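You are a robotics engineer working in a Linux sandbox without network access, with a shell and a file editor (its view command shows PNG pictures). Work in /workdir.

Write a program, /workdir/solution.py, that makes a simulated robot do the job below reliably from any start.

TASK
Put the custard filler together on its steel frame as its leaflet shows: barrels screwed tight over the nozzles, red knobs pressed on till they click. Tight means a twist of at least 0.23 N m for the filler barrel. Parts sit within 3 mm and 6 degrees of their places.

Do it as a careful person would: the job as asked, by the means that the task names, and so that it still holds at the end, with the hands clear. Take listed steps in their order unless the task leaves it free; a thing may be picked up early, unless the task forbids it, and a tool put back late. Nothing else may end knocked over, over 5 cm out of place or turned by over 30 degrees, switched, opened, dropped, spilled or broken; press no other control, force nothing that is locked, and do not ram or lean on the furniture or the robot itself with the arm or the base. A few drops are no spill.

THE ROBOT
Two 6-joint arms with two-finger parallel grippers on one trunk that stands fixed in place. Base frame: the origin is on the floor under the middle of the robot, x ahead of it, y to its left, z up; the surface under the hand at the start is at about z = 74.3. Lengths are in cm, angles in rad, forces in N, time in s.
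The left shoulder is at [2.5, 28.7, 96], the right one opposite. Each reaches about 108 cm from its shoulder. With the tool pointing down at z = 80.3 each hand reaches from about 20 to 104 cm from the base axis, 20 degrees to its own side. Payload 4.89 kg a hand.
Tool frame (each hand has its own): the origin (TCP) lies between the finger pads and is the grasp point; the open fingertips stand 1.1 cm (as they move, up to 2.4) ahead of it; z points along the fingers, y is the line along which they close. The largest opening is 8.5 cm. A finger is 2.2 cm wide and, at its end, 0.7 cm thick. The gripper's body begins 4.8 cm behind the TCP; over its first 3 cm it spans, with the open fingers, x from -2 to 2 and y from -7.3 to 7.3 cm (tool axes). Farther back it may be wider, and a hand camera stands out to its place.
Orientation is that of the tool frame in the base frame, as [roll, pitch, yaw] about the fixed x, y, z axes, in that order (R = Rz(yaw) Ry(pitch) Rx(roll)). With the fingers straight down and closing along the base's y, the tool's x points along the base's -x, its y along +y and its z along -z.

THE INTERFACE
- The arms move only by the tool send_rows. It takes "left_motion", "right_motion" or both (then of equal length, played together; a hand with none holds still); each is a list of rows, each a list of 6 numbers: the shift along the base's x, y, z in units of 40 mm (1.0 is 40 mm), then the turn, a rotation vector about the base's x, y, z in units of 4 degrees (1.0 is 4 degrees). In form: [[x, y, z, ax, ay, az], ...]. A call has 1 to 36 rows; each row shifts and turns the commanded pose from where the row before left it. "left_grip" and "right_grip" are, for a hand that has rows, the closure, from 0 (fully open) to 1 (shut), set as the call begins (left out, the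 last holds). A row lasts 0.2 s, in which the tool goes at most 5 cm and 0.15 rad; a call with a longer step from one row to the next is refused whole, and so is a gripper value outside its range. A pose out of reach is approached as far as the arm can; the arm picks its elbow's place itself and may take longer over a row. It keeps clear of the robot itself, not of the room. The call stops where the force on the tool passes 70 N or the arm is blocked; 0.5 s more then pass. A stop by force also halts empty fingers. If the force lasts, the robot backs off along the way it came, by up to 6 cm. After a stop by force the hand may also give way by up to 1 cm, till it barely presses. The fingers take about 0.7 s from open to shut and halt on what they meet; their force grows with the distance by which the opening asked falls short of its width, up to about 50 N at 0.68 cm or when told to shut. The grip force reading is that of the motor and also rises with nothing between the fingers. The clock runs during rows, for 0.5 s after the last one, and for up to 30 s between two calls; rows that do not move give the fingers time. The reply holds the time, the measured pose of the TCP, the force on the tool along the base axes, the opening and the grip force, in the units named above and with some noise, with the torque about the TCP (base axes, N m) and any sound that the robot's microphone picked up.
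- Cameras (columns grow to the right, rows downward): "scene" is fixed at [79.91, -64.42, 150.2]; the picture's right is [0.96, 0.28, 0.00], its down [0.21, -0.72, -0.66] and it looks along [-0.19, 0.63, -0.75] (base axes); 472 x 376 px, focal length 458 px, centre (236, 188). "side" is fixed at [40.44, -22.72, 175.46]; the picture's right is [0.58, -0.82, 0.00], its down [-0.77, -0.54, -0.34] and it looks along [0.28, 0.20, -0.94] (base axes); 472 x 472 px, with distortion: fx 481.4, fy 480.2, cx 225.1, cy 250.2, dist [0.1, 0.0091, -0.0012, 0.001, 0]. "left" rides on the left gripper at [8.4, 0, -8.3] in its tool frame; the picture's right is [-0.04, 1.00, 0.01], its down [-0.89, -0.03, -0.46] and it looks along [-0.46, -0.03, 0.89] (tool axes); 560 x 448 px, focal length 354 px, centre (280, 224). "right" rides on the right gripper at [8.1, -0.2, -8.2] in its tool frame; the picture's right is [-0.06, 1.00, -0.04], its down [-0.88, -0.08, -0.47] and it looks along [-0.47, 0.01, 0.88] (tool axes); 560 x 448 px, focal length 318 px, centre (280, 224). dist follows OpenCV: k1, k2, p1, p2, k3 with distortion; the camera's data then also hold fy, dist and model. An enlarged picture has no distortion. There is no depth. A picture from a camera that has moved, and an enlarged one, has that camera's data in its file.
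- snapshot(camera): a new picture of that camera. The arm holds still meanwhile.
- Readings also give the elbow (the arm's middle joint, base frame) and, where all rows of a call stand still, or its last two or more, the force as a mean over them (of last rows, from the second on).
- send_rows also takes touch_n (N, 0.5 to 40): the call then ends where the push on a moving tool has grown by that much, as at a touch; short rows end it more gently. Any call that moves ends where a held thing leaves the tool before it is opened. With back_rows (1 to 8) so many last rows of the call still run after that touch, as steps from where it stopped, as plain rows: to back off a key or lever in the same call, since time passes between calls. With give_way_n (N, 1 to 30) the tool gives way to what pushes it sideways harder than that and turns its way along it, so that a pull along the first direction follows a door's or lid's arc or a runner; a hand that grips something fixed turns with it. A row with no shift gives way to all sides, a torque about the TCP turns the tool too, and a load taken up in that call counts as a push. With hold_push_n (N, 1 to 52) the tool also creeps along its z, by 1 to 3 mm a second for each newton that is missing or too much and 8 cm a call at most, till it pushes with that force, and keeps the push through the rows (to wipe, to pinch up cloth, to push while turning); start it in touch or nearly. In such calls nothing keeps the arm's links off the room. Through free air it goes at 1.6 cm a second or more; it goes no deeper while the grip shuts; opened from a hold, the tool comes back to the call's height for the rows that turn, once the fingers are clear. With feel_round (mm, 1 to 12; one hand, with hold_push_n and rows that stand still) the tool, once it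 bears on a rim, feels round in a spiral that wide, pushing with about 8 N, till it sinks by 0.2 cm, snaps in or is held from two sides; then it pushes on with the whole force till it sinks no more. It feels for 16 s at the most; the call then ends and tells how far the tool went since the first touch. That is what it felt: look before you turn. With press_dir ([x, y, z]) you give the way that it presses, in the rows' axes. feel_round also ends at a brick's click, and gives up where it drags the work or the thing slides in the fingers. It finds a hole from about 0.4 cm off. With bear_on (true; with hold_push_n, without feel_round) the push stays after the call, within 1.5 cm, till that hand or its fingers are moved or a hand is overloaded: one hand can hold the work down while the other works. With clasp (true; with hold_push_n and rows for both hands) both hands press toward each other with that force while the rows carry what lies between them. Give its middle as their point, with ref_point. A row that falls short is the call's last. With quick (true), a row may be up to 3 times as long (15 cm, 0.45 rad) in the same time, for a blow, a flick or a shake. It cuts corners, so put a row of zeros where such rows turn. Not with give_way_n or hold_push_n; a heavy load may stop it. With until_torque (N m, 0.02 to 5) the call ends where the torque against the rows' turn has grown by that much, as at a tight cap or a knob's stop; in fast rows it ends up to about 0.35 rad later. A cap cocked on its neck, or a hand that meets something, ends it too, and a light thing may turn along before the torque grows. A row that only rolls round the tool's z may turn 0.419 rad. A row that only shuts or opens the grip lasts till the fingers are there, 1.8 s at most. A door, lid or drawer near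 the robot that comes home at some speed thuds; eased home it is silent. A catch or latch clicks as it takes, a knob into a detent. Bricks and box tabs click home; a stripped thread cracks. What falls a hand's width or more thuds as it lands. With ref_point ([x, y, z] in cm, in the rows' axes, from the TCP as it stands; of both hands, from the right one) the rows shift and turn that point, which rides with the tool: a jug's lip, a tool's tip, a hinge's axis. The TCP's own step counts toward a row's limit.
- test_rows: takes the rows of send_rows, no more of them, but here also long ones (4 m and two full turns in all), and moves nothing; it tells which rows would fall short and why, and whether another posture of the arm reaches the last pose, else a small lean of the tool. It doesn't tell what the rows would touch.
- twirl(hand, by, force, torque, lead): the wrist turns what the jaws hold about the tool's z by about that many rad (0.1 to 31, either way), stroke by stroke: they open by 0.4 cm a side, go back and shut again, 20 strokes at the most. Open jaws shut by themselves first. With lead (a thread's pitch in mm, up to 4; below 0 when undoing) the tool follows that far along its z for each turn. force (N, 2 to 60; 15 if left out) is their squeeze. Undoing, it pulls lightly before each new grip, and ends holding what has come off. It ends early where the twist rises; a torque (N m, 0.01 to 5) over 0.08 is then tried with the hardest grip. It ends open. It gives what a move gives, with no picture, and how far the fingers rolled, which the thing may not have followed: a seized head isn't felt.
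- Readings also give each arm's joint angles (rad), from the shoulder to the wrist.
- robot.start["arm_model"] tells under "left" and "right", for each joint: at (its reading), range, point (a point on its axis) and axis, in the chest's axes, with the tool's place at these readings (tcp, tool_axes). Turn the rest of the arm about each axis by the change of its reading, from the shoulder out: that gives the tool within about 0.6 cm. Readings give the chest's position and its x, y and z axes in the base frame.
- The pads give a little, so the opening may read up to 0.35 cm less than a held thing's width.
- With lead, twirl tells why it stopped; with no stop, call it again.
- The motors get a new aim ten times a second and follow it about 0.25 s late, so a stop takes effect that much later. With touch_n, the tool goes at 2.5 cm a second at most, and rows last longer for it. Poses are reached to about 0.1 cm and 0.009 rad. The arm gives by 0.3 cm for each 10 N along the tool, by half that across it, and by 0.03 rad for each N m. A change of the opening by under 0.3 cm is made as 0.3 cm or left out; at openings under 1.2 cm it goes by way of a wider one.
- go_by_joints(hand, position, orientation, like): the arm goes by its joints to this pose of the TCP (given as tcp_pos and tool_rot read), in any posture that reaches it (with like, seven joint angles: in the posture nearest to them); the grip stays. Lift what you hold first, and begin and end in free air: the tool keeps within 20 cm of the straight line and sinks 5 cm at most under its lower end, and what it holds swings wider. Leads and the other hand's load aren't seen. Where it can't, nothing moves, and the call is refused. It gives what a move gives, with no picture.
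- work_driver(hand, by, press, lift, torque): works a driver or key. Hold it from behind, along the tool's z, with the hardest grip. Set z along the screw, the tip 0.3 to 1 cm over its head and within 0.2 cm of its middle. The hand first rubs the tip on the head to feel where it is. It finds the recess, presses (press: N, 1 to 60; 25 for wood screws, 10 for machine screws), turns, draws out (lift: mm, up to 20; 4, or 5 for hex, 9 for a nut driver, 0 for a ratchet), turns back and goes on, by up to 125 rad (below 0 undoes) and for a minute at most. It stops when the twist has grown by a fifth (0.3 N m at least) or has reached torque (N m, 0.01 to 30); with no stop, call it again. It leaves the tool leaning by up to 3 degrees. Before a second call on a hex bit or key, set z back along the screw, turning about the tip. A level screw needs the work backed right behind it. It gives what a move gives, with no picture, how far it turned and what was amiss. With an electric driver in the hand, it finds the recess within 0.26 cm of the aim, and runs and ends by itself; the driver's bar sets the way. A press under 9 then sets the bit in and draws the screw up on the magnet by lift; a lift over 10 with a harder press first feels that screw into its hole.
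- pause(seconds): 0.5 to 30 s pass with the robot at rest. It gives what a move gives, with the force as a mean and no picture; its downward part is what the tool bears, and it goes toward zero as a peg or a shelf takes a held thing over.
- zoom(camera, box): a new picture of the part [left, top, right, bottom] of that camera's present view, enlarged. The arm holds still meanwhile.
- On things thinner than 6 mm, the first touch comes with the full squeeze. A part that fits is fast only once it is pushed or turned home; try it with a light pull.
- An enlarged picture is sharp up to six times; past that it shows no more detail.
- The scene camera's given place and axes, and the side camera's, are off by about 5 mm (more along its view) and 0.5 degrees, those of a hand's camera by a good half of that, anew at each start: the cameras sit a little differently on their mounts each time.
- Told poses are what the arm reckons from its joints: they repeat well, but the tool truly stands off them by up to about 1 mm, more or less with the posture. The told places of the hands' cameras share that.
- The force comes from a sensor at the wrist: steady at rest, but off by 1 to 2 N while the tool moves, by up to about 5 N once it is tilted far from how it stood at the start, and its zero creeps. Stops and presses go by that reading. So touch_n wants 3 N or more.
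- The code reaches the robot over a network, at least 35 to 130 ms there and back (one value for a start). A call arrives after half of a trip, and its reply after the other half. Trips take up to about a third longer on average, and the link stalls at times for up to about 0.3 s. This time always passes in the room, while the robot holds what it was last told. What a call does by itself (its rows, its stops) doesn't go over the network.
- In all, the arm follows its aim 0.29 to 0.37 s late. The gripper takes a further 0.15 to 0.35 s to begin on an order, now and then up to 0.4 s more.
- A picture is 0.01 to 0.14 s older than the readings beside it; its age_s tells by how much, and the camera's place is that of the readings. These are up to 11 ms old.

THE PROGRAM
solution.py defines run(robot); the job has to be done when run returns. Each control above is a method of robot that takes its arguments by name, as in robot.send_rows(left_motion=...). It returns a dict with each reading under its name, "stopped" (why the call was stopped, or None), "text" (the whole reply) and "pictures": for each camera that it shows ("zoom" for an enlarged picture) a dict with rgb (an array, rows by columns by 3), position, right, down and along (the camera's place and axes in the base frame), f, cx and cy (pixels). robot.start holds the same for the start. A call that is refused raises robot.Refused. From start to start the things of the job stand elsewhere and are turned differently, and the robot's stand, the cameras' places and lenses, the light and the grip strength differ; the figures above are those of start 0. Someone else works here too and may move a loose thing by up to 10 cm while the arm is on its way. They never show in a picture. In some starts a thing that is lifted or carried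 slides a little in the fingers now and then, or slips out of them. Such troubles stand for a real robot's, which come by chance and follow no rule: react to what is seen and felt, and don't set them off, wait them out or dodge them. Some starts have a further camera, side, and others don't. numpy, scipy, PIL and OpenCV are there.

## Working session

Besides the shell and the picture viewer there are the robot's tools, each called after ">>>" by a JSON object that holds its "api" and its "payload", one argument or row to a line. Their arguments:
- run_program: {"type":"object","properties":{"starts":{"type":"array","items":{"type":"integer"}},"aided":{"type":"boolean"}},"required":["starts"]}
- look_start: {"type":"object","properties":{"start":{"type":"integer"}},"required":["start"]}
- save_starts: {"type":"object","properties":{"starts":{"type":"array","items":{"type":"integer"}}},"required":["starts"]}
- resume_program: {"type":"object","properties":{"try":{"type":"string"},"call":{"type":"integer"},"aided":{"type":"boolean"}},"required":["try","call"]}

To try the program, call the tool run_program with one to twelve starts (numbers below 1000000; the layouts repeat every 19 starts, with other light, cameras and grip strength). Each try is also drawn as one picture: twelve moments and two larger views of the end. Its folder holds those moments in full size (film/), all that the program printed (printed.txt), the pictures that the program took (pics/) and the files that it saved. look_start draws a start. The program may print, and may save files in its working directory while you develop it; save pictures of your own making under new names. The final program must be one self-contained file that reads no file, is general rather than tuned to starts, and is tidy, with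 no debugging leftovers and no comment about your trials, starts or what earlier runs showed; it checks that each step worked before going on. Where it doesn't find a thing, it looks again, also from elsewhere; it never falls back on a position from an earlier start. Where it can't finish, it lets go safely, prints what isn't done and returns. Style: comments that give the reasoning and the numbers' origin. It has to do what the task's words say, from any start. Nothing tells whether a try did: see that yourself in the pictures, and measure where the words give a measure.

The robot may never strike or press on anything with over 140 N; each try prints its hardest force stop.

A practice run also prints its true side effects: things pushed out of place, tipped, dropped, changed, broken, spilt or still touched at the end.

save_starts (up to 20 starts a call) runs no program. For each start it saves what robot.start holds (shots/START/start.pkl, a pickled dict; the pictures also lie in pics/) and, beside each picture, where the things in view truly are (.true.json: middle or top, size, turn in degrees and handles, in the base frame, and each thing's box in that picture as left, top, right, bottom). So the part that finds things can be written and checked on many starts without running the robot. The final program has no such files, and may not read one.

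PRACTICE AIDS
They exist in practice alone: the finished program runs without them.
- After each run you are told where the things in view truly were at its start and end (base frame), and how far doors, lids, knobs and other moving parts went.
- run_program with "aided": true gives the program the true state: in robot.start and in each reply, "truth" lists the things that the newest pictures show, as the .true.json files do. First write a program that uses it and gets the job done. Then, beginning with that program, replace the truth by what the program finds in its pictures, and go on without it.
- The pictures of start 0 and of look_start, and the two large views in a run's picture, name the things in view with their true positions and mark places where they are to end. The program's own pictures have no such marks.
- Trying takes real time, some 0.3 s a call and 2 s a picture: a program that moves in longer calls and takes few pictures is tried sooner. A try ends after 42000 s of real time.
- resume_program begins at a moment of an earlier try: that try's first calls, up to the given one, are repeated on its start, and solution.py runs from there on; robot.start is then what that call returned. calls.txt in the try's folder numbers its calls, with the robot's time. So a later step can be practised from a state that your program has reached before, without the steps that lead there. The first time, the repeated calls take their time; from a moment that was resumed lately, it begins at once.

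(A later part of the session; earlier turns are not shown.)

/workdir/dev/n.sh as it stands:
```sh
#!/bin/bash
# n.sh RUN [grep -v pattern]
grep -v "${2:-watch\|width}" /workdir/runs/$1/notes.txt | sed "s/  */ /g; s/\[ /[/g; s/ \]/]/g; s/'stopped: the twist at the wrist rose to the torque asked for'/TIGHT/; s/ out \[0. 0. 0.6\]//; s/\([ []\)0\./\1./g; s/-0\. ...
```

```bash
cd /workdir && cat src/35_world.py src/40_plan.py
```

```text
# ------------------------------------------------------------------------------------- map

# The frame is bolted to the bench, so the bench's front edge and the two walls keep their
# distances from it. In the frame's axes: x away from the robot, y along the seats to the left.
BENCH_FRONT, BACK_WALL, SIDE_WALL = -40.5, 39.0, 46.0
# Right of this stands another job's kit, which the hands only pass at a height.
OTHER_JOB, OTHER_JOB_HEIGHT = -49.0, 27.0
# Loose things may be moved unseen, so the arms travel above the tallest, a standing piston.
TALLEST = 10.2

# For each kind, in the order of the search (large things first, since they hide small ones):
# how many there are, and its ways to rest as (tilt, height), the likeliest first.
KINDS = {
    "rack": (1, [(0, 0), (90, 0)]),
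    "bar": (1, [(0, 1.4), (0, 0), (90, 0)]),
    "barrel": (3, [(93, 0), (0, 0), (180, 0)]),
    "rest": (1, [(0, 0)]),
    "mould": (6, [(0, 0)]),
    "piston": (3, [(0, 0), (90, 0)]),
    "nozzle": (3, [(0, 0), (77, 0), (180, 0)]),
    "knob": (3, [(0, 0), (90, 0), (129, 0), (180, 0)]),
}

# The parts in the leaflet's order. The heights are those of a part's foot over the bench, and
# follow from the shapes: where it may first meet what it goes on, where it is let go, and where
# it is once fast. From `slide` above that rest, it is guided well enough to be let go early.
# `push` is the most force that it gets: the push fits may take 49 N, and 70 N stop the arm.
Seat = collections.namedtuple("Seat", "entry rest home slide push")
PARTS = {
    "nozzle": Seat(BOSS_TOP, 2.43, 2.43, 1.0, 20),
    "barrel": Seat(6.93, 5.93, 5.26, 0.0, 12),
    "piston": Seat(12.56, 7.34, 7.34, 1.0, 58),
    "bar": Seat(16.62, 14.65, 14.65, 0.0, 25),
    "knob": Seat(16.62, 15.9, 15.8, 0.3, 58),
}
SURE = 0.8  # a likeness that clutter never reaches
GONE = 0.35  # a likeness that a thing in its mapped place never falls under


def least_likeness(thing):
    """Clutter can match half of a grey thing's outline, but it seldom has the right colour too."""
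    return 0.45 if set(thing.shape.marks) - {"plain"} else 0.57


class World:
    """The map: the frame, the room around it, and the things seen on the bench."""

    def __init__(self):
        self.frame = None
        self.things, self.arms = [], []
        self.missing = collections.Counter({kind: count for kind, (count, _) in KINDS.items()})
        self.last_seen = None  # where a thing last went missing

    @property
    def bench(self):
        return self.frame.pose[2, 3]

    def spot(self, x, y, z=0.0):
        return carry(self.frame.pose, np.array([[x, y, z]], float))[0]

    def on_bench(self, points):
        """Base points in the frame's axes."""
        return (points - self.frame.pose[:3, 3]) @ self.frame.pose[:3, :3]

    def loose(self, kind):
        return [thing for thing in self.things if thing.kind == kind and not thing.seated]

    def seated(self):
        return [thing for thing in self.things if thing.seated]

    def solids(self, but=()):
        return [thing for thing in [self.frame] + self.things if thing and thing not in but]

    def empty_seats(self, kind):
        """A part of that kind as it would rest in each place that still lacks one."""
        places = [Thing(kind, self.frame.pose @ shift(np.array([0, y, PARTS[kind].rest]) * self.frame.scale),
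                        self.frame.scale, seated=True) for y in ([0] if kind == "bar" else [0, -PITCH, PITCH])]
        return [place for place in places if not any(
            part.kind == kind and length(part.middle - place.middle) < 3 for part in self.seated())]

    def solids_at(self, kind, but):
        """The solids as they will be when the last part of that kind is fetched."""
        earlier = list(PARTS)[:list(PARTS).index(kind)]
        return ([thing for thing in self.solids(but) if thing.seated or thing.kind not in earlier]
                + [place for other in earlier for place in self.empty_seats(other)]
                + self.empty_seats(kind)[:-1])

    def undone(self, kind):
        return KINDS[kind][0] - sum(part.kind == kind and part.fast for part in self.seated())

    def room(self, centres, radii, solids, floor, within=1.5):
        """The free space round each ball, down to a height over the bench; over `within`, a lower bound."""
        if self.frame is None:
            return np.full(centres.shape[:-1], within)
        x, y, z = np.moveaxis(self.on_bench(centres), -1, 0)
        # The walls get 1 cm more, since their distance is known no better than that.
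        free = np.minimum(np.minimum(BACK_WALL - x, SIDE_WALL - y) - 1.0, z - floor)
        free = np.minimum(free, np.max([BENCH_FRONT - x, y - OTHER_JOB, z - OTHER_JOB_HEIGHT], 0))
        flat, margin = centres.reshape(-1, 3), np.max(radii) + within
        low, high = flat.min(0), flat.max(0)
        for thing in solids:
            if length(thing.middle - np.clip(thing.middle, low, high)) < thing.radius + margin:
                free = np.minimum(free, thing.distance(centres, radii + within))
        return free - radii

    def lose(self, thing):
        """Notes that a thing is no longer where it was."""
        self.things = [other for other in self.things if other is not thing]
        self.missing[thing.kind] += 1
        self.last_seen = np.r_[thing.middle[:2], self.bench]

    def refit(self, thing, views):
        """A resting thing moved onto its edges in the views, and its likeness there."""
        solids = self.solids(but=[thing])
        views = [view for view in views if view.contains(thing.skin[::5]).any()]
        views = sorted(views, key=lambda view: -view.per_cm(thing.middle)
                       * view.sees(thing.skin[::5], solids).mean() ** 2)[:4]
        upright = bool(thing.shape.bands) and abs(thing.axis[2]) > 0.999
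        found = fit(thing, views, solids, (0.4, 0.4, 0.03), (0, 0, 0 if upright else 20 / thing.radius),
                    growth={"mould": 0.04, "leaflet": 0.015}.get(thing.kind, 0))  # these have their own scales
        score = likeness(found, views, solids)
        if score and thing.kind in PARTS and not upright and len(views) > 1:
            # It may lie on or against something, which only several views can tell.
            leaning = fit(found, views, solids, (0.2, 0.2, 0.4), [25 / thing.radius] * 3)
            leaning_score = likeness(leaning, views, solids) or 0
            if leaning_score > score + 0.08 and leaning.skin[:, 2].min() > self.bench - 0.2:
                return leaning, leaning_score - 0.08
        return found, score

    def models(self, kind, tilt, height):
        """The kind in a way to rest, at yaws so close that its ends lie within 0.3 cm of one."""
        model = Thing(kind, np.eye(4), self.frame.scale)
        return [model.resting(yawed(yaw) @ pitched(tilt), height * model.scale)
                for yaw in np.arange(0, 180 if model.shape.boxes else 360 if tilt % 180 else 1,
                                     np.degrees(0.6 / model.radius))]

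    def search(self, groups, spots, views, wanted):
        """Puts up to `wanted` things like the models on the map, the best borne out first.

        The models come in groups; a later group is tried only if the earlier ones leave doubt.
        """
        goal, doubtful = len(self.things) + wanted, []

        def has_room(thing):
            return len(self.things) < goal and not any(thing.overlaps(other) for other in self.solids())

        for models in groups:
            guesses = [match for view in views if len(self.things) < goal for match in matches(models, spots, view)]
            tried, patience = [], len(doubtful) + 12 + 3 * wanted
            for _, guess in sorted(guesses, key=lambda match: -match[0])[:600]:
                # A fit can settle on the wrong edges, so each place gets up to three tries.
                if sum(length(guess.middle - middle) < 0.8 for middle in tried) < 3:
                    if len(doubtful) < patience and has_room(guess):
                        tried.append(guess.middle)
                        thing, score = self.refit(guess, views)
                        if score and score > SURE and has_room(thing):
                            self.things.append(thing)
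                        elif score:
                            doubtful.append((score, thing))
        for score, thing in sorted(doubtful, key=lambda pair: -pair[0]):
            if score > least_likeness(thing) and has_room(thing):
                self.things.append(thing)

    def find_leaflet(self, views):
        """Maps the leaflet, which leans back by 30 degrees somewhere behind the frame."""
        spots = carry(self.frame.pose, grid(np.arange(10, 28, 0.35), np.arange(-16, 16, 0.35), [0.56]))
        models = [Thing("leaflet", yawed(self.frame.yaw + yaw) @ pitched(30), scale)
                  for yaw, scale in grid(np.arange(-9, 10, 1.5), np.arange(0.9, 1.11, 0.025))]
        self.search([models], spots, views, 1)

    def find_missing(self, views):
        """Searches the views for whatever the map lacks."""
        spots = carry(self.frame.pose, grid(np.arange(BENCH_FRONT, BACK_WALL, 0.35),
                                            np.arange(OTHER_JOB, SIDE_WALL, 0.35), [0]))
        for kind in +self.missing:
            known = len(self.things)
            self.search([self.models(kind, *way) for way in KINDS[kind][1]], spots, views, self.missing[kind])
            self.missing[kind] -= len(self.things) - known

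    def find_seated(self, kind, views):
        """Sees whether a missing part has fallen right into its place."""
        for place in self.empty_seats(kind):
            found = fit(place, views, self.solids(), (0.05, 0.05, 0.05))
            near = length(found.middle - place.middle) < 0.3
            if self.missing[kind] and near and (likeness(found, views, self.solids()) or 0) > 0.7:
                self.things.append(place)
                self.missing[kind] -= 1

    def strike_off(self, views):
        """Takes the loose things that the views contradict off the map, and returns them."""
        gone = []
        for thing in [thing for kind in KINDS for thing in self.loose(kind)]:
            score = likeness(thing, views, self.solids(but=[thing]))
            if score is not None and score < GONE:
                found, score = self.refit(thing, views)
                if score and score > least_likeness(found):
                    thing.pose = found.pose
                else:
                    self.lose(thing)
                    gone.append(thing)
        return gone


# -------------------------------------------------------------------------------- planning

# held: the part in tool axes; width: the part's, between the pads; opening: the fingers' around it.
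Grip = collections.namedtuple("Grip", "cost held width opening")
# empty, loaded: the tool's poses from where it holds a part at the site up to travelling height.
Way = collections.namedtuple("Way", "cost site empty loaded")
Plan = collections.namedtuple("Plan", "cost arm grip pick")
EASY = 3.8  # the cost of a plan that turns a part upright with room all round, and a little more

# Where the pads may take a part: how far along its axis (the bar: from its middle), its width
# there, how far the fingertips reach past that place, and a cost for the less secure holds.
HOLDS = {
    "nozzle": [(4.08, 2.62, 0.55, 0), (4.08, 2.62, 0.3, 0.5), (2.7, 1.68, 0.3, 1)],
    "barrel": [(4.4, 3.71, 1.1, 0), (5.7, 3.71, 1.1, 0.4), (6.3, 3.71, 0.5, 1.5), (1.1, 4.26, 0.6, 1.5)],
    "piston": [(6.3, 1.3, 0.7, 0), (6.5, 1.3, 0.35, 0.5), (4.4, 1.3, 0.5, 1), (1.3, 3.0, 0.5, 1)],
    "knob": [(0.95, 2.22, 0.6, 0), (1.0, 2.22, 0.25, 0.6)],
    "bar": [(along, 2.62, depth, (along / 2.5) ** 2 + 0.9 - 2 * depth)
            for along in range(-4, 5) for depth in (0.45, 0.25)],
}


def grip_on(kind, scale, hold, pitch, play):
    """A hold with the fingers at `pitch` degrees to the part's axis and `play` cm beside it when open."""
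    along, width, depth, cost = hold
    place, crosswise = ([0, along, 0.56], 90) if kind == "bar" else ([0, 0, along], 0)
    pose = (shift((fingertip(width * scale) - depth) * UP) @ pitched(pitch) @ POINTING_DOWN
            @ yawed(crosswise) @ shift(-scale * np.array(place)))
    return Grip(cost + 2.5 * (0.8 - play), Thing(kind, pose, scale), width * scale, width * scale + 2 * play)


@functools.lru_cache(maxsize=None)
def grips(kind, scale):
    """All grips in which only the pads touch the part."""
    found = []
    for hold, pitch, play in itertools.product(HOLDS[kind], range(-180, 180, 9), (0.8, 0.35)):
        grip = grip_on(kind, scale, hold, pitch, play)
        balls = hand_balls(grip.width)
        if np.min(grip.held.distance(balls[:, :3], 5) - balls[:, 3]) > -0.05:
            found.append(grip)
    return found


def tool_poses(arm, grip, site):
    """The reachable tool poses that hold a part at a site, each with a cost for its awkwardness."""
    spins = np.arange(0, 360, 180 if site.kind == "bar" else 10)
    tools = site.pose @ yawed(spins) @ np.linalg.inv(grip.held.pose)
    joints, reached = arm.solve(tools)
    tilt, lean = degrees_between(tools[:, :3, 2], -UP), degrees_between(tools[:, :3, 1], UP) - 90
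    to_limit = np.minimum(joints - JOINT_LOW, JOINT_HIGH - joints).min(1)
    cost = (tilt / 45) ** 2 + (lean / 12) ** 2 + 2 * np.maximum(0.4 - to_limit, 0) + 0.05 * np.abs(joints[:, 5])
    for tried in arm.tried:  # a second try had better differ from the first
        if length(tried[:3, 3] - site.middle) < site.radius + 3:
            turned = length(turn_between(tried, tools))
            cost += 2 * np.exp(-2 * turned ** 2) * (length(tools[:, :3, 3] - tried[:3, 3]) < 1.5)
    keep = reached & (tilt < 100) & (np.abs(lean) < 32)
    return tools[keep], cost[keep]


def crowding(arm, poses, width, solids, slide):
    """A cost for how close the hand comes to things at each pose; infinite where it would touch.

    The bench, the frame and what is seated on it may be felt for over the last `slide` cm.
    Loose things get a wider berth, since a nozzle on its tip falls at the lightest touch.
    """
    balls = hand_balls(width)
    centres, radii = carry(poses, balls[:, :3]), balls[:, 3]
    firm = [thing for thing in solids if thing.seated or thing.kind == "frame"]
    loose = [thing for thing in solids if thing not in firm]
    to_firm = arm.world.room(centres + slide * UP, radii, firm, 0).min(-1)
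    to_loose = arm.world.room(centres, radii, loose, -np.inf).min(-1)
    cost = (np.maximum(0.45 - to_firm, 0) / 0.4) ** 2 + (np.maximum(1.0 - to_loose, 0) / 0.4) ** 2
    return np.where((to_firm < 0.12) | (to_loose < 0.2), np.inf, cost)


def poor_sight(arm, grip, tool):
    """A cost that is low where the two cameras see a held part from well apart."""
    eye = carry(np.linalg.inv(tool), arm.world.scene.mount[None, :3, 3])[0]
    points, middle = grip.held.skin[::9], grip.held.middle
    spread = length(np.cross(unit(eye - middle), unit(arm.camera.mount[:3, 3] - middle)))
    return 0.8 * (1 - spread + behind_balls(points, eye, hand_balls(grip.width)).mean())


def along_corners(corners):
    return np.concatenate([corners[:1]] + [between(a, b, 2.0) for a, b in zip(corners, corners[1:])])


def way_out(world, part, solids):
    """The shifts that take a part from under whatever overhangs it, so that it can go straight up."""
    def room(shifts):
        return world.room(part.skin + shifts[:, None], 0, solids, -np.inf).min()

    at_rest, options = room(np.zeros((1, 3))), []
    slides = [(0, 0, 0.6)] + list(itertools.product((0.6, 1.2, 2, 3, 4.5, 6, 8), range(0, 360, 30), (0.6, 0.12)))
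    for far, bearing, rise in slides:
        first = rise * UP
        second = first + far * yawed(world.frame.yaw + bearing)[:3, 0]
        if far == 0 or room(spaced(first, second, 0.5)) > min(at_rest, 0.25) - 0.13:
            options.append((room(spaced(second + 0.3 * UP, second + 12 * UP, 0.6)), [first, second]))
            if options[-1][0] > 0.45:
                break
    return max(options, key=lambda option: option[0])[1]


def way_to(arm, grip, site, solids, slide=0.0, shifts=()):
    """The cheapest way for the hand to get to and from a site, with the part and without; or None."""
    def raised(pose, by):
        return shift(max(by, 0.5) * UP) @ pose

    tools, costs = tool_poses(arm, grip, site)
    if not len(tools):
        return None
    world, best = arm.world, None
    least = costs + crowding(arm, tools, grip.opening, solids, slide)
    low, high = site.skin[:, 2].min() - world.bench, site.skin[:, 2].max() - world.bench
    lift = max(TALLEST + 1.4, PARTS[site.kind].entry * site.scale + 2.5 if site.seated else 0) - low
    for i, back in itertools.product(np.argsort(least), (4, 8)):
        if least[i] >= (best.cost if best else np.inf):
            break
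        # The empty hand comes and goes along its fingers; their tips are up to 3 cm below the TCP.
        near = tools[i] @ shift(-back * UP)
        empty = np.array([tools[i], near, raised(near, world.bench + max(TALLEST, high) + 4.4 - near[2, 3])])
        loaded = [tools[i]] + [shift(by) @ tools[i] for by in shifts]
        loaded = np.array(loaded + [raised(loaded[-1], lift)])
        cost = (costs[i] + 0.02 * back + site.seated * poor_sight(arm, grip, tools[i]))
        if cost >= (best.cost if best else np.inf):
            continue
        joints, reached = arm.solve(np.concatenate([along_corners(empty), along_corners(loaded)]))
        if reached.all() and arm.link_room(joints, solids, 0, arm.other.parking).min() > 0.2:
            cost += max(crowding(arm, along_corners(empty), grip.opening, solids, slide).max(),
                        crowding(arm, along_corners(loaded), grip.width, solids, slide).max())
            if cost < (best.cost if best else np.inf):
                best = Way(cost, site, empty, loaded)
    return best


def slide_of(goal):
    """From how high a part may be let go: in its seat, or 3 mm over the bench."""
    return PARTS[goal.kind].slide if goal.seated else 0.3


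def way_to_any(arm, grip, goals, solids):
    ways = [way_to(arm, grip, goal, solids, slide_of(goal)) for goal in goals]
    return min(filter(None, ways), key=lambda way: way.cost, default=None)


def plan_move(world, part, goals, solids, limit=np.inf):
    """The cheapest arm and grip, at a cost under the limit, that take a part to one of the goals; or None."""
    options = []
    for arm, grip in itertools.product(world.arms, grips(part.kind, part.scale)):
        own = grip.cost + 0.2 * arm.parked
        at_pick = np.min(tool_poses(arm, grip, part)[1], initial=np.inf)
        if own + at_pick < limit:
            at_goal = min(np.min(tool_poses(arm, grip, goal)[1], initial=np.inf) for goal in goals)
            options.append((own + at_pick + at_goal, own, at_goal, arm, grip))
    shifts, best = way_out(world, part, solids), None
    for least, own, at_goal, arm, grip in sorted(options, key=lambda option: option[0]):
        if least >= limit:
            break
        pick = way_to(arm, grip, part, solids, shifts=shifts)
        place = pick and own + pick.cost + at_goal < limit and way_to_any(arm, grip, goals, solids)
        if place and own + pick.cost + place.cost < limit:
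            best = Plan(own + pick.cost + place.cost, arm, grip, pick)
            limit = best.cost - 0.3  # a smaller gain isn't worth the search
    return best


def free_places(world, part, solids):
    """The part in its steady ways to rest, at the roomiest spots of the bench that lie near it."""
    tilts = {"nozzle": (0, 77), "barrel": (0, 93), "piston": (0, 90), "knob": (0, 90), "bar": (0,)}
    spots = carry(world.frame.pose, grid(np.arange(-30, 13, 3), np.arange(-30, 31, 3), [0]))
    places = []
    for tilt in tilts[part.kind]:
        for yaw in range(0, 360 if tilt else 180 if part.kind == "bar" else 1, 45):
            model = part.resting(yawed(world.frame.yaw + yaw) @ pitched(tilt))
            room = world.room(model.skin[::7] + spots[:, None], 0, solids, -np.inf, 9).min(1)
            merit = np.minimum(room, 9) - 0.05 * length(spots - part.middle) - 0.05 * length(spots - world.spot(-15, 0))
            for _ in range(2):
                spot = spots[np.argmax(merit)]
                places.append((merit.max() - 3 * bool(tilt), model.moved(shift(spot))))
                merit[length(spots - spot) < 18] = -np.inf
    return [place for _, place in sorted(places, key=lambda pair: -pair[0])]
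```

```bash
cd /workdir && cat dev/hook.py; cat runs/013_start7/printed.txt; dev/n.sh 013_start7 | head -80
```

```text
# ---- development hook (not part of the final program)
import pickle as _pk, time as _time, traceback as _tb
np.set_printoptions(precision=2, suppress=True, linewidth=200)
_VIEWS = []; _LAST = {}; _LOG = []
_NAMES = {'bar': 'push bar', 'nozzle': 'steel nozzle', 'piston': 'white piston', 'barrel': 'filler barrel', 'knob': 'red knob', 'rack': 'nozzle rack', 'rest': 'bar rest', 'mould': 'small nylon mould'}
def _say(*a):
    if not _LOG: _LOG.append(open('notes.txt', 'w'))
    print(_LAST.get('n'), f"{_LAST.get('t', 0):.0f}s", *a, file=_LOG[0], flush=True)
def _err(thing):
    c = [t for t in _LAST.get('truth') or [] if t['name'] == _NAMES.get(thing.kind)]
    if not c: return ''
    t = min(c, key=lambda t: length(thing.middle - t['centre']))
    return f"err {thing.middle - t['centre']} tilt {thing.tilt:.1f}/{t['tilt']}"
def _state(w):
    return dict(frame=w.frame and (w.frame.pose.copy(), w.frame.scale), things=[(t.kind, t.pose.copy(), t.scale, t.seated, t.fast) for t in w.things], missing=dict(w.missing), last_seen=w.last_seen,
        fix={c.name: c.fix.copy() for c in [a.camera for a in w.arms] + [w.scene]}, offset={a.name: a.offset.copy() for a in w.arms}, tool={a.name: a.pose.copy() for a in w.arms},
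        held={a.name: (a.held.kind, a.held.pose.copy(), a.grip.width, a.grip.opening) for a in w.arms if a.held}, width={a.name: a.width for a in w.arms}, way_back={a.name: list(a.way_back) for a in w.arms})
_vinit = View.__init__
def _vnew(self, picture, camera):
    _vinit(self, picture, camera)
    _VIEWS.append(dict(n=_LAST.get('n'), tag='/'.join(f.name for f in _tb.extract_stack()[-7:-2] if not f.name.startswith(('_', '<'))), hand=camera.name, balls=np.float32(self.robot_balls),
        pic={k: v for k, v in picture.items() if k != 'rgb'}, truth=_LAST.get('newest'), **_state(camera.world)))
    if len(_VIEWS) % 10 == 0: _pk.dump(_VIEWS, open('views.pkl', 'wb'))
View.__init__ = _vnew
def _wrap(cls, name):
    def deco(f):
        old = getattr(cls, name); setattr(cls, name, lambda *a, **k: f(old, *a, **k))
    return deco
_lk = likeness
def likeness(*a, **k):
    r = _lk(*a, **k); _LAST['liked'] = a[0]; _LAST.setdefault('like', []).append((a[0].kind[:4], r and round(float(r), 2))); return r
def _likes():
    return ' '.join(f'{k}{v}' for k, v in [x for x in _LAST.pop('like', []) if x[1] is not None][-12:])
@_wrap(Job, 'survey')
def _f(old, job):
    old(job); w = job.world; _likes()
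    _say('SURVEY', w.frame.pose[:3, 3], f'{w.frame.yaw:.1f} {w.frame.scale:.3f}', 'missing', dict(+w.missing))
@_wrap(Job, 'look_for')
def _f(old, job, kind):
    w = job.world; before = list(w.things); _say('LOOK_FOR', kind, dict(+w.missing))
    try: old(job, kind)
    finally: _say('  found', [(t.kind, t.middle, _err(t)) for t in w.things if t not in before], 'missing', dict(+w.missing), _likes())
@_wrap(Job, 'fetch')
def _f(old, job, plan):
    p = plan.pick.site
    _say('FETCH', p.kind, p.middle, plan.arm.name, f'cost {plan.cost:.1f} grip {plan.grip.cost:.1f} pick {plan.pick.cost:.1f} tilt {degrees_between(plan.pick.empty[0][:3, 2], -UP):.0f}', 'out', plan.pick.loaded[-2][:3, 3] - plan.pick.loaded[0][:3, 3])
    old(job, plan); _say(f'  width {plan.arm.width} / {plan.grip.width:.2f}')
@_wrap(Job, 'watch')
def _f(old, job, arm, part, span):
    m = part.middle; _likes()
    try: old(job, arm, part, span)
    finally: _say('  watch', part.middle - m, _err(part), _likes())
@_wrap(Job, 'measure_held')
def _f(old, job, arm, *a):
    h = arm.held; _likes(); r = old(job, arm, *a)
    _say('  held', arm.held.pose[:3, 3] - h.pose[:3, 3], np.degrees(turn_between(h.pose, arm.held.pose)).round(1), 'before', _err(h.moved(arm.pose)), 'after', _err(arm.held.moved(arm.pose)), _likes()); return r
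@_wrap(Job, 'lower')
def _f(old, job, arm, part, tool, *a):
    _LAST['felt'] = ''; _LAST['fmax'] = 0; r = old(job, arm, part, tool, *a)
    _say('  lower', r, arm.pose[:3, 3] - tool[:3, 3], f'tilt {degrees_between(tool[:3, 2], -UP):.0f}', 'seat' if a[0] else 'BENCH', 'F', _LAST['fmax'], _LAST['felt']); return r
@_wrap(Job, 'in_place')
def _f(old, job, arm, part, *a):
    _likes(); r = old(job, arm, part, *a); f = _LAST['liked']; _say('  in_place', r, 'seen', f.middle - part.middle, f'{f.tilt:.1f}', _err(part), _likes()); return r
@_wrap(Job, 'press')
def _f(old, job, knob):
    _LAST['fmax'] = 0
    try: old(job, knob)
    finally: _say('  press', _LAST['fmax'])
_sinit = Setback.__init__
Setback.__init__ = lambda self, text: (_say('SETBACK', text), _sinit(self, text))[1]
class _Spy:
    def __init__(s, robot):
        s._r = robot; s.start = robot.start; s.Refused = robot.Refused; s.log = open('trace.txt', 'w'); s.n = 0; s.t = {}
    def __getattr__(s, name):
        def call(**k):
            t = _time.time(); s.n += 1
            try: r = getattr(s._r, name)(**k)
            except s.Refused as e:
                s.log.write(f'{s.n} {name} REFUSED {e}\n'); raise
            s.t[name] = s.t.get(name, 0) + _time.time() - t
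            _LAST.update(n=s.n, t=r.get('time_s', _LAST.get('t', 0)))
            if name == 'zoom':
                _LAST['newest'] = r.get('truth') or []
                _LAST['truth'] = _LAST['newest'] + (_LAST.get('truth', []) if k['camera'] == 'scene' else [])
            hand = k.get('hand') or k.get('camera') or ('left' if 'left_motion' in k else 'right')
            extra = [l[:150] for l in r['text'].split('\n') if not l.startswith(('left_', 'right_', 'chest', 'time_s')) and 'joints allow' not in l]
            args = {a: (len(v) if 'motion' in a else round(v, 2) if isinstance(v, float) else v) for a, v in k.items()}
            state = ' '.join(str(r.get(x, '')) for x in ['time_s'] + [hand + '_' + x for x in ('tcp_pos', 'width', 'grasp_force', 'contact_force', 'ft_torque')])
            if hand + '_contact_force' in r: _LAST['fmax'] = max(_LAST.get('fmax', 0), r[hand + '_contact_force'][2])
            if 'feel_round' in k: _LAST['felt'] = f'FELT {extra}'
            if name == 'twirl' or 'heard' in r['text']: _say('  ', name, extra)
            who = '/'.join([f.name for f in _tb.extract_stack()[:-1] if f.name not in ('send', 'call') and not f.name.startswith(('_', '<'))][-3:])
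            s.log.write(f'{s.n} {who} {name} {args} {state} {extra}\n'); s.log.flush()
            r.pop('truth', None)
            return r
        return call
_run = run
def run(robot):
    spy = _Spy(robot); t = _time.time()
    try: _run(spy)
    finally:
        _pk.dump(_VIEWS, open('views.pkl', 'wb'))
        _say('real', round(_time.time() - t), 'cpu', round(_time.process_time()), {k: round(v) for k, v in spy.t.items()}, 'views', len(_VIEWS))
Trying again: the barrel slipped out.
The custard filler is together.
77 102s SURVEY [75.16 15.31 74.32] -7.9 1.063 missing {'rest': 1}
77 102s FETCH bar [69.35 16.23 76.39] left cost 4.6 grip 3.7 pick .7 tilt 0 out [-.95 .74 .6]
93 158s held [. .01 .07] [.1 -.6 -.3] before err [-.02 -.08 -.06] tilt .2/0 after err [-.02 -.07 -.13] tilt .5/0 bar0.91 bar0.91 bar0.89 bar0.89
96 164s lower True [.07 -.07 -.04] tilt 1 BENCH F .6 
100 169s FETCH nozzle [89.11 26.7 76.71] left cost .2 grip .0 pick .1 tilt 0
116 194s held [-.06 -.03 -.03] [.2 -. .] before err [-.02 .03 -.04] tilt .2/0 after err [-.04 -.03 -.] tilt .1/0 nozz0.92 nozz0.92 nozz0.92 nozz0.92
119 203s lower True [-.01 .02 .15] tilt 0 seat F .5 
124 208s in_place True seen [-.02 .01 .03] .2 err [-.04 -.09 -.01] tilt .0/0 nozz0.97
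124 208s FETCH nozzle [62.06 7.43 76.72] left cost .2 grip .0 pick .1 tilt 0
140 230s held [-.06 .02 .02] [-.2 -.2 -.] before err [-.03 -.01 -.01] tilt .1/1 after err [-.02 -.06 -.03] tilt .4/1 nozz0.93 nozz0.93 nozz0.93 nozz0.93
143 240s lower True [.05 .02 .14] tilt 0 seat F 0 
148 244s in_place True seen [.01 .02 .02] .3 err [-.01 -.08 -.01] tilt .0/0 nozz0.98
148 244s FETCH nozzle [58.46 3.6 76.68] left cost .3 grip .0 pick .1 tilt 0
164 267s held [-.02 .01 -.03] [.1 .1 -.] before err [.02 -.07 .] tilt .2/0 after err [.03 -.09 .04] tilt .2/0 nozz0.92 nozz0.92 nozz0.93 nozz0.92
167 277s lower True [.01 .02 .2] tilt 0 seat F .3 
172 281s in_place True seen [-.01 -.03 .06] .3 err [.04 -. -.01] tilt .0/0 nozz1.0
172 281s FETCH barrel [51.15 23.99 76.47] left cost 2.5 grip .0 pick 1.2 tilt 48
188 309s held [.04 . .05] [-.1 .2 .1] before err [-.08 -.01 .05] tilt .4/0 after err [-.06 -.02 -.02] tilt .5/0 barr0.86 barr0.86 barr0.86 barr0.86
191 316s lower True [. .01 .17] tilt 45 seat F .9 
196 320s in_place True seen [. -.01 .18] .2 err [-.04 .01 -.1] tilt .0/0 barr0.91
202 400s twirl ['fingers rolled: 17.104', 'strokes: 6']
203 425s twirl ['fingers rolled: 1.431', 'strokes: 3', TIGHT]
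208 430s in_place True seen [.01 -.01 .01] .1 err [-.04 .01 -.02] tilt .0/0 barr0.94
208 430s FETCH barrel [74.88 42.86 76.46] left cost 2.6 grip .0 pick 1.3 tilt 48
219 446s send_rows ['heard: thud', 'stopped in row 8 (left hand): the held thing left the tool; the commanded pose is now the measured one']
219 446s SETBACK the barrel slipped out
220 448s LOOK_FOR barrel {'barrel': 1, 'rest': 1}
226 455s found [('barrel', array([75.91, 42.1 , 76.48]), 'err [.01 -. -.02] tilt 93.0/92')] missing {'rest': 1} rack0.99 barr0.83 barr0.04 barr0.89 barr0.88
226 455s FETCH barrel [75.91 42.1 76.48] left cost 3.2 grip .0 pick 1.4 tilt 39
242 484s held [. -.01 .07] [. .8 .1] before err [-. .02 .07] tilt .1/1 after err [. .02 .03] tilt .9/1 barr0.93 barr0.94 barr0.94 barr0.93
245 490s lower True [.02 .05 .15] tilt 53 seat F 1.1 
250 495s in_place True seen [. -.04 .15] .4 err [-.01 -.08 -.1] tilt .0/0 barr0.96
256 578s twirl ['fingers rolled: 17.104', 'strokes: 6']
257 604s twirl ['fingers rolled: 1.431', 'strokes: 3', TIGHT]
262 608s in_place True seen [. -.01 -.02] .1 err [-.01 -.08 -.02] tilt .0/0 barr0.96
262 608s FETCH barrel [92.15 48.79 76.47] left cost 2.5 grip .0 pick 1.2 tilt 48
278 634s held [. .01 .01] [.1 -.2 .1] before err [.05 .04 .03] tilt .3/0 after err [.03 .02 .02] tilt .3/0 barr0.93 barr0.93 barr0.93 barr0.93
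281 641s lower True [.02 .01 .17] tilt 45 seat F 5.7 
286 645s in_place True seen [. .02 .17] .2 err [-.06 -. -.1] tilt .0/0 barr0.97
292 728s twirl ['fingers rolled: 17.279', 'strokes: 7']
293 754s twirl ['fingers rolled: 1.082', 'strokes: 3', TIGHT]
298 758s in_place True seen [. -.01 .02] .1 err [-.06 -. -.02] tilt .0/0 barr0.95
298 758s FETCH piston [55.06 .41 79.23] left cost .3 grip .0 pick .1 tilt 0
314 781s held [.02 .01 .01] [-.3 .3 .] before err [-.03 -.08 -.04] tilt .1/1 after err [-.04 -.09 -.05] tilt .6/1 pist0.89 pist0.9 pist0.88 pist0.9
317 793s lower True [-.02 -.01 -.04] tilt 0 seat F 1.5 
322 797s in_place True seen [-.01 .01 -.05] .3 err [-.06 -. .05] tilt .0/0 pist0.83
322 797s FETCH piston [58.19 11.49 79.23] left cost .3 grip .0 pick .1 tilt 0
338 818s held [-.05 -.03 .03] [.2 -.2 .] before err [.05 .02 .07] tilt .0/0 after err [.02 -.01 .04] tilt .3/0 pist0.89 pist0.84 pist0.84 pist0.84
341 830s lower True [-.01 .01 -.01] tilt 0 seat F 1.0 
346 834s in_place True seen [-.02 -.04 -.04] .4 err [-.04 .01 .05] tilt .0/0 pist0.88
346 834s FETCH piston [79.36 9.53 79.24] left cost .3 grip .0 pick .1 tilt 0 out [.59 -.08 .6]
362 856s held [.08 -.01 .12] [.1 .3 .] before err [-. -.14 .11] tilt .3/0 after err [.01 -.08 -.01] tilt .5/0 pist0.85 pist0.89 pist0.92 pist0.89
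365 868s lower True [-. .03 -.09] tilt 0 seat F .8 
370 872s in_place True seen [-.01 .03 -.05] .6 err [-.01 -.08 .05] tilt .0/1 pist0.82
370 872s FETCH bar [41.72 -7.27 74.9] left cost 1.0 grip .4 pick .4 tilt 0
386 896s held [-.02 . -.04] [-. -. -.1] before err [.01 -.04 -.11] tilt .1/0 after err [.01 -.06 -.07] tilt .1/0 bar0.93 bar0.93 bar0.93 bar0.93
389 904s lower True [.04 -.04 -.06] tilt 0 seat F .7 
394 908s in_place True seen [.01 -. -.06] .5 err [-.04 .01 -.02] tilt .0/0 bar0.92
394 908s FETCH knob [79.54 -.95 75.37] left cost .4 grip .0 pick .2 tilt 0
410 933s held [-.01 -.01 .05] [-. -.1 -.] before err [.04 .01 .05] tilt .3/0 after err [.03 -. -.] tilt .2/0 knob0.87 knob0.88 knob0.88 knob0.87
413 940s lower True [.03 . -.03] tilt 0 seat F 1.5 
418 944s in_place True seen [.02 -.03 -.02] .2 err [-.06 -. .07] tilt .0/0 knob0.95
427 957s send_rows ['heard: snap']
431 960s in_place True seen [. -. -.04] .2 err [-.06 -. .06] tilt .0/0 knob0.99
431 960s press 30.5
431 960s FETCH knob [59.18 -5.18 75.35] left cost .4 grip .0 pick .2 tilt 0
447 983s held [-.07 -.02 .03] [-. .2 .] before err [-.03 -.02 .01] tilt .3/1 after err [-.05 -.1 -.02] tilt .4/1 knob0.82 knob0.82 knob0.83 knob0.83
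450 990s lower True [.05 -.05 -.03] tilt 0 seat F 1.0 
455 994s in_place True seen [.04 .02 -.03] .2 err [-.04 -.09 .07] tilt .0/0 knob0.95
464 1008s send_rows ['heard: snap']
468 1012s in_place True seen [.02 -.02 -.04] .4 err [-.04 .01 .06] tilt .0/0 knob0.97
468 1012s press 30.7
468 1012s FETCH knob [85.85 12.36 75.37] left cost .4 grip .0 pick .2 tilt 0
484 1032s held [-.06 -.01 .08] [-. .3 .] before err [-.02 .01 .09] tilt .2/0 after err [-.03 -.05 .01] tilt .5/0 knob0.77 knob0.79 knob0.79 knob0.79
487 1039s lower True [-. -.01 -.02] tilt 0 seat F 1.0 
492 1043s in_place True seen [-.01 .01 -.04] .2 err [-.01 -.08 .07] tilt .0/0 knob0.97
502 1059s send_rows ['heard: snap']
506 1062s in_place True seen [.04 -.01 -.05] .3 err [-.01 -.08 .06] tilt .0/0 knob0.99
506 1062s press 36.5
508 1066s real 980 cpu 77 {'test_rows': 9, 'send_rows': 534, 'zoom': 49, 'twirl': 243} views 123
```

```bash
cd /workdir && cat src/30_vision.py
```

```text
# ---------------------------------------------------------------------------------- vision

def camera_pose(picture):
    pose = shift(picture["position"])
    pose[:3, :3] = Rotation.from_matrix(
        np.c_[picture["right"], picture["down"], picture["along"]]).as_matrix()
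    return pose


def sample(image, pixels):
    """The image at pixel places (... x 2); a pixel's middle lies at a half."""
    flat = np.asarray(pixels, np.float32).reshape(-1, 2) - np.float32(0.5)
    block = np.resize(flat, (len(flat) // 1000 + 1, 1000, 2))  # OpenCV limits a map's sides
    values = cv2.remap(image, block, None, cv2.INTER_LINEAR, borderMode=cv2.BORDER_REPLICATE)
    return values.reshape(block.size // 2, -1)[:len(flat)].reshape(pixels.shape[:-1] + image.shape[2:])


class Camera:
    """A camera that rides on an arm, or stands fixed."""

    def __init__(self, robot, name, world, arm=None):
        self.robot, self.name, self.world, self.arm = robot, name, world, arm
        picture = robot.start["pictures"][name]
        self.told_mount = np.linalg.inv(arm.told if arm else np.eye(4)) @ camera_pose(picture)
        self.fix = np.eye(4)  # from the told pose to the true one
        self.focal, self.size = picture["f"], np.array(picture["rgb"].shape[1::-1], float)

    @property
    def mount(self):
        return self.told_mount @ self.fix

    def view(self, target, span):
        """A picture, enlarged so that it is `span` cm high at the target."""
        pose = self.arm.pose @ self.mount if self.arm else self.mount
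        x, y, depth = carry(np.linalg.inv(pose), np.array([target]))[0]
        per_cm = self.focal / max(depth, 1)
        half = self.size / 2 * np.clip(per_cm * span / self.size[1], 1 / 6, 1)
        middle = np.clip(self.size / 2 + per_cm * np.array([x, y]), half, self.size - half)
        box = [int(v) for v in np.r_[middle - half, middle + half]]
        return View(self.robot.zoom(camera=self.name, box=box)["pictures"]["zoom"], self)


class View:
    """A picture, with what is needed to compare it with shapes."""

    def __init__(self, picture, camera):
        self.camera, self.told = camera, camera_pose(picture)
        self.focal, self.centre = picture["f"], np.array([picture["cx"], picture["cy"]])
        rgb = np.asarray(picture["rgb"], np.float32)
        self.size = np.array(rgb.shape[1::-1])
        balls = np.vstack([arm.balls() for arm in camera.world.arms])
        self.robot_balls = balls[length(balls[:, :3] - self.eye) > balls[:, 3] + 1]
        # Logarithms make an edge's strength independent of exposure. Most of any picture
        # is grey bench or steel, so taking off the median takes off the colour cast.
        light = cv2.GaussianBlur(rgb, (0, 0), 0.8) + 20
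        self.logs = np.log(light)
        self.logs -= np.median((self.logs - self.logs[..., 1:2])[::4, ::4], (0, 1))
        # Colours are made twice as strong, which sets a thing's outline off from mere shading.
        self.vivid = 2 * light - light.mean(2, keepdims=True)
        red, green, blue = cv2.split(self.logs)
        is_red, is_blue = np.float32(red - green > 0.4), np.float32(blue - red > 0.35)
        self.colours = {"red": is_red, "blue": is_blue, "plain": 1 - is_red - is_blue}
        dx, dy = (cv2.Scharr(self.logs, -1, i, 1 - i, scale=1 / 32) for i in (1, 0))
        tensor = np.stack([dx * dx - dy * dy, 2 * dx * dy, dx * dx + dy * dy], -1).mean(2)
        self.grain = max(0.003, np.sqrt(np.percentile(tensor[::4, ::4, 2], 40)))
        # Each pixel's edge direction as a doubled angle; of length 1 on a clear edge, 0 in grain.
        tensor = cv2.GaussianBlur(tensor, (0, 0), 1.1)
        self.edges = tensor[..., :2] / (tensor[..., 2:] + np.float32(2.5 * self.grain) ** 2)

    @property
    def pose(self):
        offset = self.camera.arm.offset if self.camera.arm else np.zeros(3)
        return shift(offset) @ self.told @ self.camera.fix

    @property
    def eye(self):
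        return self.pose[:3, 3]

    def project(self, points):
        pose = self.pose
        local = np.dot(points - pose[:3, 3], pose[:3, :3])
        return self.centre + self.focal * local[..., :2] / np.maximum(local[..., 2:], 0.01)

    def per_cm(self, point):
        return self.focal / length(point - self.eye)

    def contains(self, points):
        pixels = self.project(points)
        return np.all((pixels > 3) & (pixels < self.size - 3), -1)

    def normals(self, points, directions):
        along = unit(self.project(points + 0.01 * directions) - self.project(points))
        return along[:, ::-1] * [1, -1]

    def sees(self, points, solids):
        """Which points are in the picture, with neither the robot nor a known thing before them."""
        eye = self.eye
        rays = unit(eye - points)
        seen = self.contains(points) & ~behind_balls(points, eye, self.robot_balls)
        for thing in solids:
            to_thing = thing.middle - points
            aside = length(to_thing - np.maximum(np.sum(to_thing * rays, -1), 0)[:, None] * rays)
            test = seen & (aside < thing.radius)
            if test.any():
                seen[test] = ~thing.shape.hides(thing.local(points[test]), thing.local(eye))
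        return seen

    def edges_across(self, pixels, normals, reach, per_cm):
        """Along each pixel's normal, pixel by pixel: the edges' exact offsets and how clear they are."""
        offsets = np.arange(-int(reach) - 3, int(reach) + 4)
        line = pixels[:, None] + normals[:, None] * offsets[:, None]
        # Averaging over 3 mm of the edge brings a faint one out of the grain.
        sideways = np.multiply.outer(np.linspace(-0.15, 0.15, 5), normals[:, None, ::-1] * [1, -1])
        profile = sample(self.vivid, line + per_cm * sideways).mean(0)
        slope = np.sqrt(np.mean(np.square(profile[:, 2:] - profile[:, :-2]), -1)) / 2
        before, here, after = slope[:, :-2], slope[:, 1:-1], slope[:, 2:]
        strength = here / profile[:, 2:-2].mean(-1) / self.grain
        aligned = np.sum(sample(self.edges, line[:, 2:-2]) * doubled(normals)[:, None], -1) > 0.2
        peak = (here >= before) & (here > after) & (strength > 1.5) & aligned
        place = offsets[2:-2] + peak * (after - before) / np.maximum(4 * here - 2 * (before + after), 1e-9)
        return place, peak * strength / (strength + 8)


def behind_balls(points, eye, balls):
    """Whether any of the balls lies between each point and the eye."""
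    rays, to_ball = unit(eye - points), balls[:, None, :3] - points
    along = np.clip(np.sum(to_ball * rays, -1), 0.2, length(eye - points))
    return np.any(length(to_ball - along[..., None] * rays) < balls[:, 3:] + 0.05, 0)


def doubled(normals):
    x, y = normals.T
    return np.c_[x * x - y * y, 2 * x * y]


def sighted(thing, views, solids):
    """For each view that shows some of the thing: its visible edge points, their directions and share."""
    for view in views:
        if view.contains(thing.point(thing.shape.skin[::7])).any():
            points, directions = thing.outline(view.eye)
            # Edges under 3.5 pixels apart blur into one; only the one nearer the eye is kept.
            rays = unit(view.eye - points)
            across = unit(np.cross(directions, rays))
            aside, along, nearer = (axes @ points.T - np.sum(axes * points, 1)[:, None] for axes in
                                    (across, np.cross(rays, across), np.cross(across, directions)))
            blurred = np.any((np.abs(aside) < 3.5 / view.per_cm(thing.middle))
                             & (np.abs(along) < thing.shape.step) & (nearer > 0.12), 1)
            seen = view.sees(points, solids) & ~blurred
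            if seen.sum() >= 6:
                yield view, points[seen], directions[seen], seen.sum() / np.sum(~blurred)


def adjust(place, slack, views, solids, start=None):
    """Finds the values for which the outline of place(values) lies on the pictures' edges.

    slack is each value's likely size. Without a start, a first round tries 3000 sets of values,
    because the least-squares rounds would cling to whatever edges happen to lie nearest.
    """
    slack = np.array(slack, float)
    values, free = np.zeros(len(slack)) if start is None else start, np.flatnonzero(slack)
    for round_, reach in enumerate([1.2] * (start is None) + [0.2, 0.15, 0.11, 0.08, 0.07]):
        thing = place(values * slack)
        if round_ in (0, 1, 3):
            sights = [(view, thing.local(points), directions @ thing.pose[:3, :3])
                      for view, points, directions, _ in sighted(thing, views, solids)]
        if not sights:
            break
        nudged = []
        for index in free:
            other = place((values + 0.01 * (np.arange(len(slack)) == index)) * slack)
            nudged.append([view.project(other.point(local)) for view, local, _ in sights])
        thing = place(values * slack)
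        draw = np.random.default_rng(0)
        trials = draw.normal(size=(3000, len(free))) * draw.uniform(0, 1.3, (3000, 1))
        votes, normal_matrix, pull = 1e-9, np.eye(len(free)), -values[free]
        for (view, local, directions), *others in zip(sights, *nudged):
            points, per_cm = thing.point(local), view.per_cm(thing.middle)
            pixels = view.project(points)
            normals = view.normals(points, directions @ thing.pose[:3, :3].T)
            slopes = np.sum((np.array(others) - pixels) * normals, -1) / 0.01
            span, rows = max(reach * per_cm, 2.0), np.arange(len(points))
            offsets, clear = view.edges_across(pixels, normals, span, per_cm)
            if reach > 1:
                blur = 0.5 + 0.06 * per_cm
                field = np.pad(gaussian_filter1d(clear, blur) * blur, ((0, 0), (1, 1)))
                columns = np.clip(trials @ slopes + field.shape[1] / 2, 0, field.shape[1] - 1)
                votes = votes + field[rows, columns.astype(int)].sum(1)
                continue
            best = rows, np.argmax(clear * np.exp(-1.5 * (offsets / span) ** 2), 1)
            # A point is trusted to 0.5 mm and half a pixel; far misses are other things' edges.
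            weights = clear[best] / (1 + (2 * offsets[best] / span) ** 2) ** 2 / (0.05 * per_cm + 0.5) ** 2
            normal_matrix = normal_matrix + (slopes * weights) @ slopes.T
            pull = pull + (slopes * weights) @ offsets[best]
        if reach > 1:
            values[free] = trials[np.argmax(votes * (1 - 0.03 * length(trials)))]
        else:
            values[free] += np.linalg.solve(normal_matrix, pull)
    return place(values * slack)


def fit(thing, views, solids, shifts, turns=(0, 0, 0), basis=None, growth=0.0):
    """The thing moved onto its edges, by about that many cm along and degrees about basis' axes."""
    basis = shift(thing.middle) if basis is None else basis
    within = np.linalg.inv(basis) @ thing.pose

    def place(values):
        pose = basis @ shift(values[:3]) @ turn(values[3:6]) @ within
        return Thing(thing.kind, pose, thing.scale + values[6], thing.seated)

    return adjust(place, np.r_[shifts, np.radians(turns), growth], views, solids)


def likeness(thing, views, solids):
    """The share of its outline and colours that the pictures bear out; None if too little of it shows."""
    hits, colours, most = [], {}, 0
    for view, points, directions, share in sighted(thing, views, solids):
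        pixels, normals = view.project(points), view.normals(points, directions)
        per_cm = view.per_cm(thing.middle)
        near = 0.8 + 0.06 * per_cm
        offsets, clear = view.edges_across(pixels, normals, near, per_cm)
        hits.extend(np.any((clear > 0) & (np.abs(offsets) < near), 1))
        most = max(most, share)
        for colour, marks in thing.shape.marks.items():
            marks = thing.point(marks[thing.shape.faces(marks, thing.local(view.eye))])
            shown = sample(view.colours[colour], view.project(marks))[view.sees(marks, solids)]
            colours.setdefault(colour, [1]).extend(shown)
    # A half-hidden shape matches by chance more easily, unless its place is given, as on the frame.
    if most < (0.1 if thing.seated else 0.35):
        return None
    trust = 1 if thing.seated else min(1, 0.65 + 0.5 * most)
    return trust * np.mean(hits) * np.prod([min(1, 1.25 * np.mean(shown)) for shown in colours.values()])


def matches(models, spots, view):
    """Where in a view a thing may lie, as (score, thing): one of its models shifted onto a spot."""
    def swept(image, points, shifts):
        """The image's values at the points (columns) for each shift (rows); zero outside it."""
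        x, y, z = shifts.T[:, :, None] + np.float32((points - eye) @ to_pixels).T[:, None]
        z = np.maximum(z, np.float32(0.01))
        return cv2.remap(image, x / z, y / z, cv2.INTER_NEAREST)

    eye, (cx, cy) = view.eye, view.centre - 0.5
    to_pixels = view.pose[:3, :3] @ [[view.focal, 0, 0], [0, view.focal, 0], [cx, cy, 1]]
    spots = spots[view.contains(spots)]
    # Only spots near the thing's colour, or for a grey thing near an edge, are worth trying.
    bright = [colour for colour in models[0].shape.marks if colour != "plain"]
    for mask, near in [(view.colours[c], 4.0) for c in bright] or [(length(view.edges) > 0.8, 1.6)]:
        apart = cv2.distanceTransform(np.uint8(mask == 0), cv2.DIST_L2, 3)
        spots = spots[sample(apart, view.project(spots + models[0].middle)) < near * view.per_cm(spots)]
    edges = np.dstack([view.edges, np.ones_like(view.edges[..., 0])])
    # Within a tile of 12 cm a thing is seen from much the same side.
    tiles = np.floor(spots[:, 0] / 12) * 100 + np.floor(spots[:, 1] / 12)
    found = []
    for here in (spots[tiles == tile] for tile in np.unique(tiles)):
        centre = here.mean(0)
        shifts = np.float32((here - centre) @ to_pixels)
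        for model in models:
            thing, left = model.moved(shift(centre)), np.arange(len(here))
            for colour in bright:
                marks = thing.point(thing.shape.marks[colour])
                left = left[swept(view.colours[colour], marks, shifts).mean(1) > 0.3]
            points, directions = thing.sketch(eye)
            a, b = doubled(view.normals(points, directions)).T
            weights = np.float32([[a, b, 0 * a], [0 * a, 0 * a, 1 + 0 * a]]).T
            # A few points weed out most spots before all of them are tried.
            for count in (min(16, len(points)), len(points)):
                if len(left):
                    values = swept(edges, points[:count], shifts[left]).reshape(len(left), -1)
                    total, inside = (values @ weights[:count].reshape(-1, 2)).T
                    scores = total / (0.75 * inside + 0.25 * count)
                    left, scores = left[scores > 0.2], scores[scores > 0.2]
            while len(left):
                best = here[left[np.argmax(scores)]]
                found.append((scores.max(), model.moved(shift(best))))
                others = length(here[left] - best) > 1.5
                left, scores = left[others], scores[others]
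    return found


def dark_discs(view, around, reach):
    """Points level with `around` where the view shows a dark disc of a bore's size."""
    cell = 0.15
    axis = np.arange(-reach, reach, cell)
    plane = around + np.stack(np.broadcast_arrays(axis[:, None], axis, 0), -1)
    light = sample(view.logs.max(2), view.project(plane))
    dx, dy = np.mgrid[-10:11, -10:11] * cell
    radius, angle = np.hypot(dx, dy), np.arctan2(dy, dx)
    bore = (radius > 0.45) & (radius < 0.8)  # wider than the push bar's holes
    rims = [(radius > 1.0) & (radius < 1.35) & (np.cos(angle - k * np.pi / 3) > 0.85) for k in range(6)]
    depth = np.min([cv2.filter2D(light, -1, rim / rim.sum() - bore / bore.sum()) for rim in rims], 0)
    return plane[(depth > 0.1) & (depth == cv2.dilate(depth, np.ones((15, 15), np.uint8)))]


def find_frame(view, around):
    """The frame's rough pose from its three bores, taken to be as high as `around`; or None."""
    discs = dark_discs(view, around, 36)
    best, frame = 0.5, None
    for right, left in itertools.permutations(discs, 2):
        middle, (x, y, _) = (right + left) / 2, (left - right) / (2 * PITCH)
        scale = np.hypot(x, y)
        if y > 0 and 0.85 < scale < 1.18 and length(discs - middle).min() < 0.4:
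            guess = Thing("frame", shift(middle - BOSS_TOP * scale * UP)
                          @ yawed(np.degrees(np.arctan2(-x, y))), scale)
            guess = fit(guess, [view], [], (0.3, 0.3, 0.5), (1, 1, 1))
            score = likeness(guess, [view], []) or 0
            if score > best:
                best, frame = score, guess.at(shift(guess.pose[:3, 3]) @ yawed(guess.yaw))
    return frame


def calibrate(frame, views):
    """Fits the frame's pose and scale together with the errors of the cameras and arms."""
    cameras = list(dict.fromkeys(view.camera for view in views))
    # The errors that the robot's data sheet names: 3 mm and 0.3 degrees for a hand's camera,
    # 5 mm and 0.5 degrees for the fixed one, 1 mm for an arm.
    slack = np.concatenate([[1, 1, 1, 2, 0.04]] + [
        np.repeat([0.3, 0.005, 0.05] if camera.arm else [0.5, 0.009, 0], 3) for camera in cameras])

    def place(values):
        for camera, (off, turned, arm_off) in zip(cameras, values[5:].reshape(-1, 3, 3)):
            camera.fix = shift(off) @ turn(turned)
            if camera.arm:
                camera.arm.offset = arm_off
        return Thing("frame", frame.pose @ shift(values[:3]) @ yawed(values[3]), frame.scale + values[4])

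    # The bores can't be mistaken for anything near them, so they give the edges' fit its start.
    pairs = []
    for view, bore in itertools.product(views, frame.shape.centres + BOSS_TOP * UP):
        pairs += [(view, bore, view.project(disc)) for disc in dark_discs(view, frame.point(bore), 4)
                  if length(disc - frame.point(bore)) < 2.5]

    def misses(values):
        moved = place(values * slack)
        return np.concatenate([0.5 * values] + [
            (view.project(moved.point(bore)) - pixel) / view.per_cm(moved.middle) / 0.1
            for view, bore, pixel in pairs])

    start = least_squares(misses, np.zeros(len(slack)), loss="soft_l1").x
    return adjust(place, slack, views, [], start)
```

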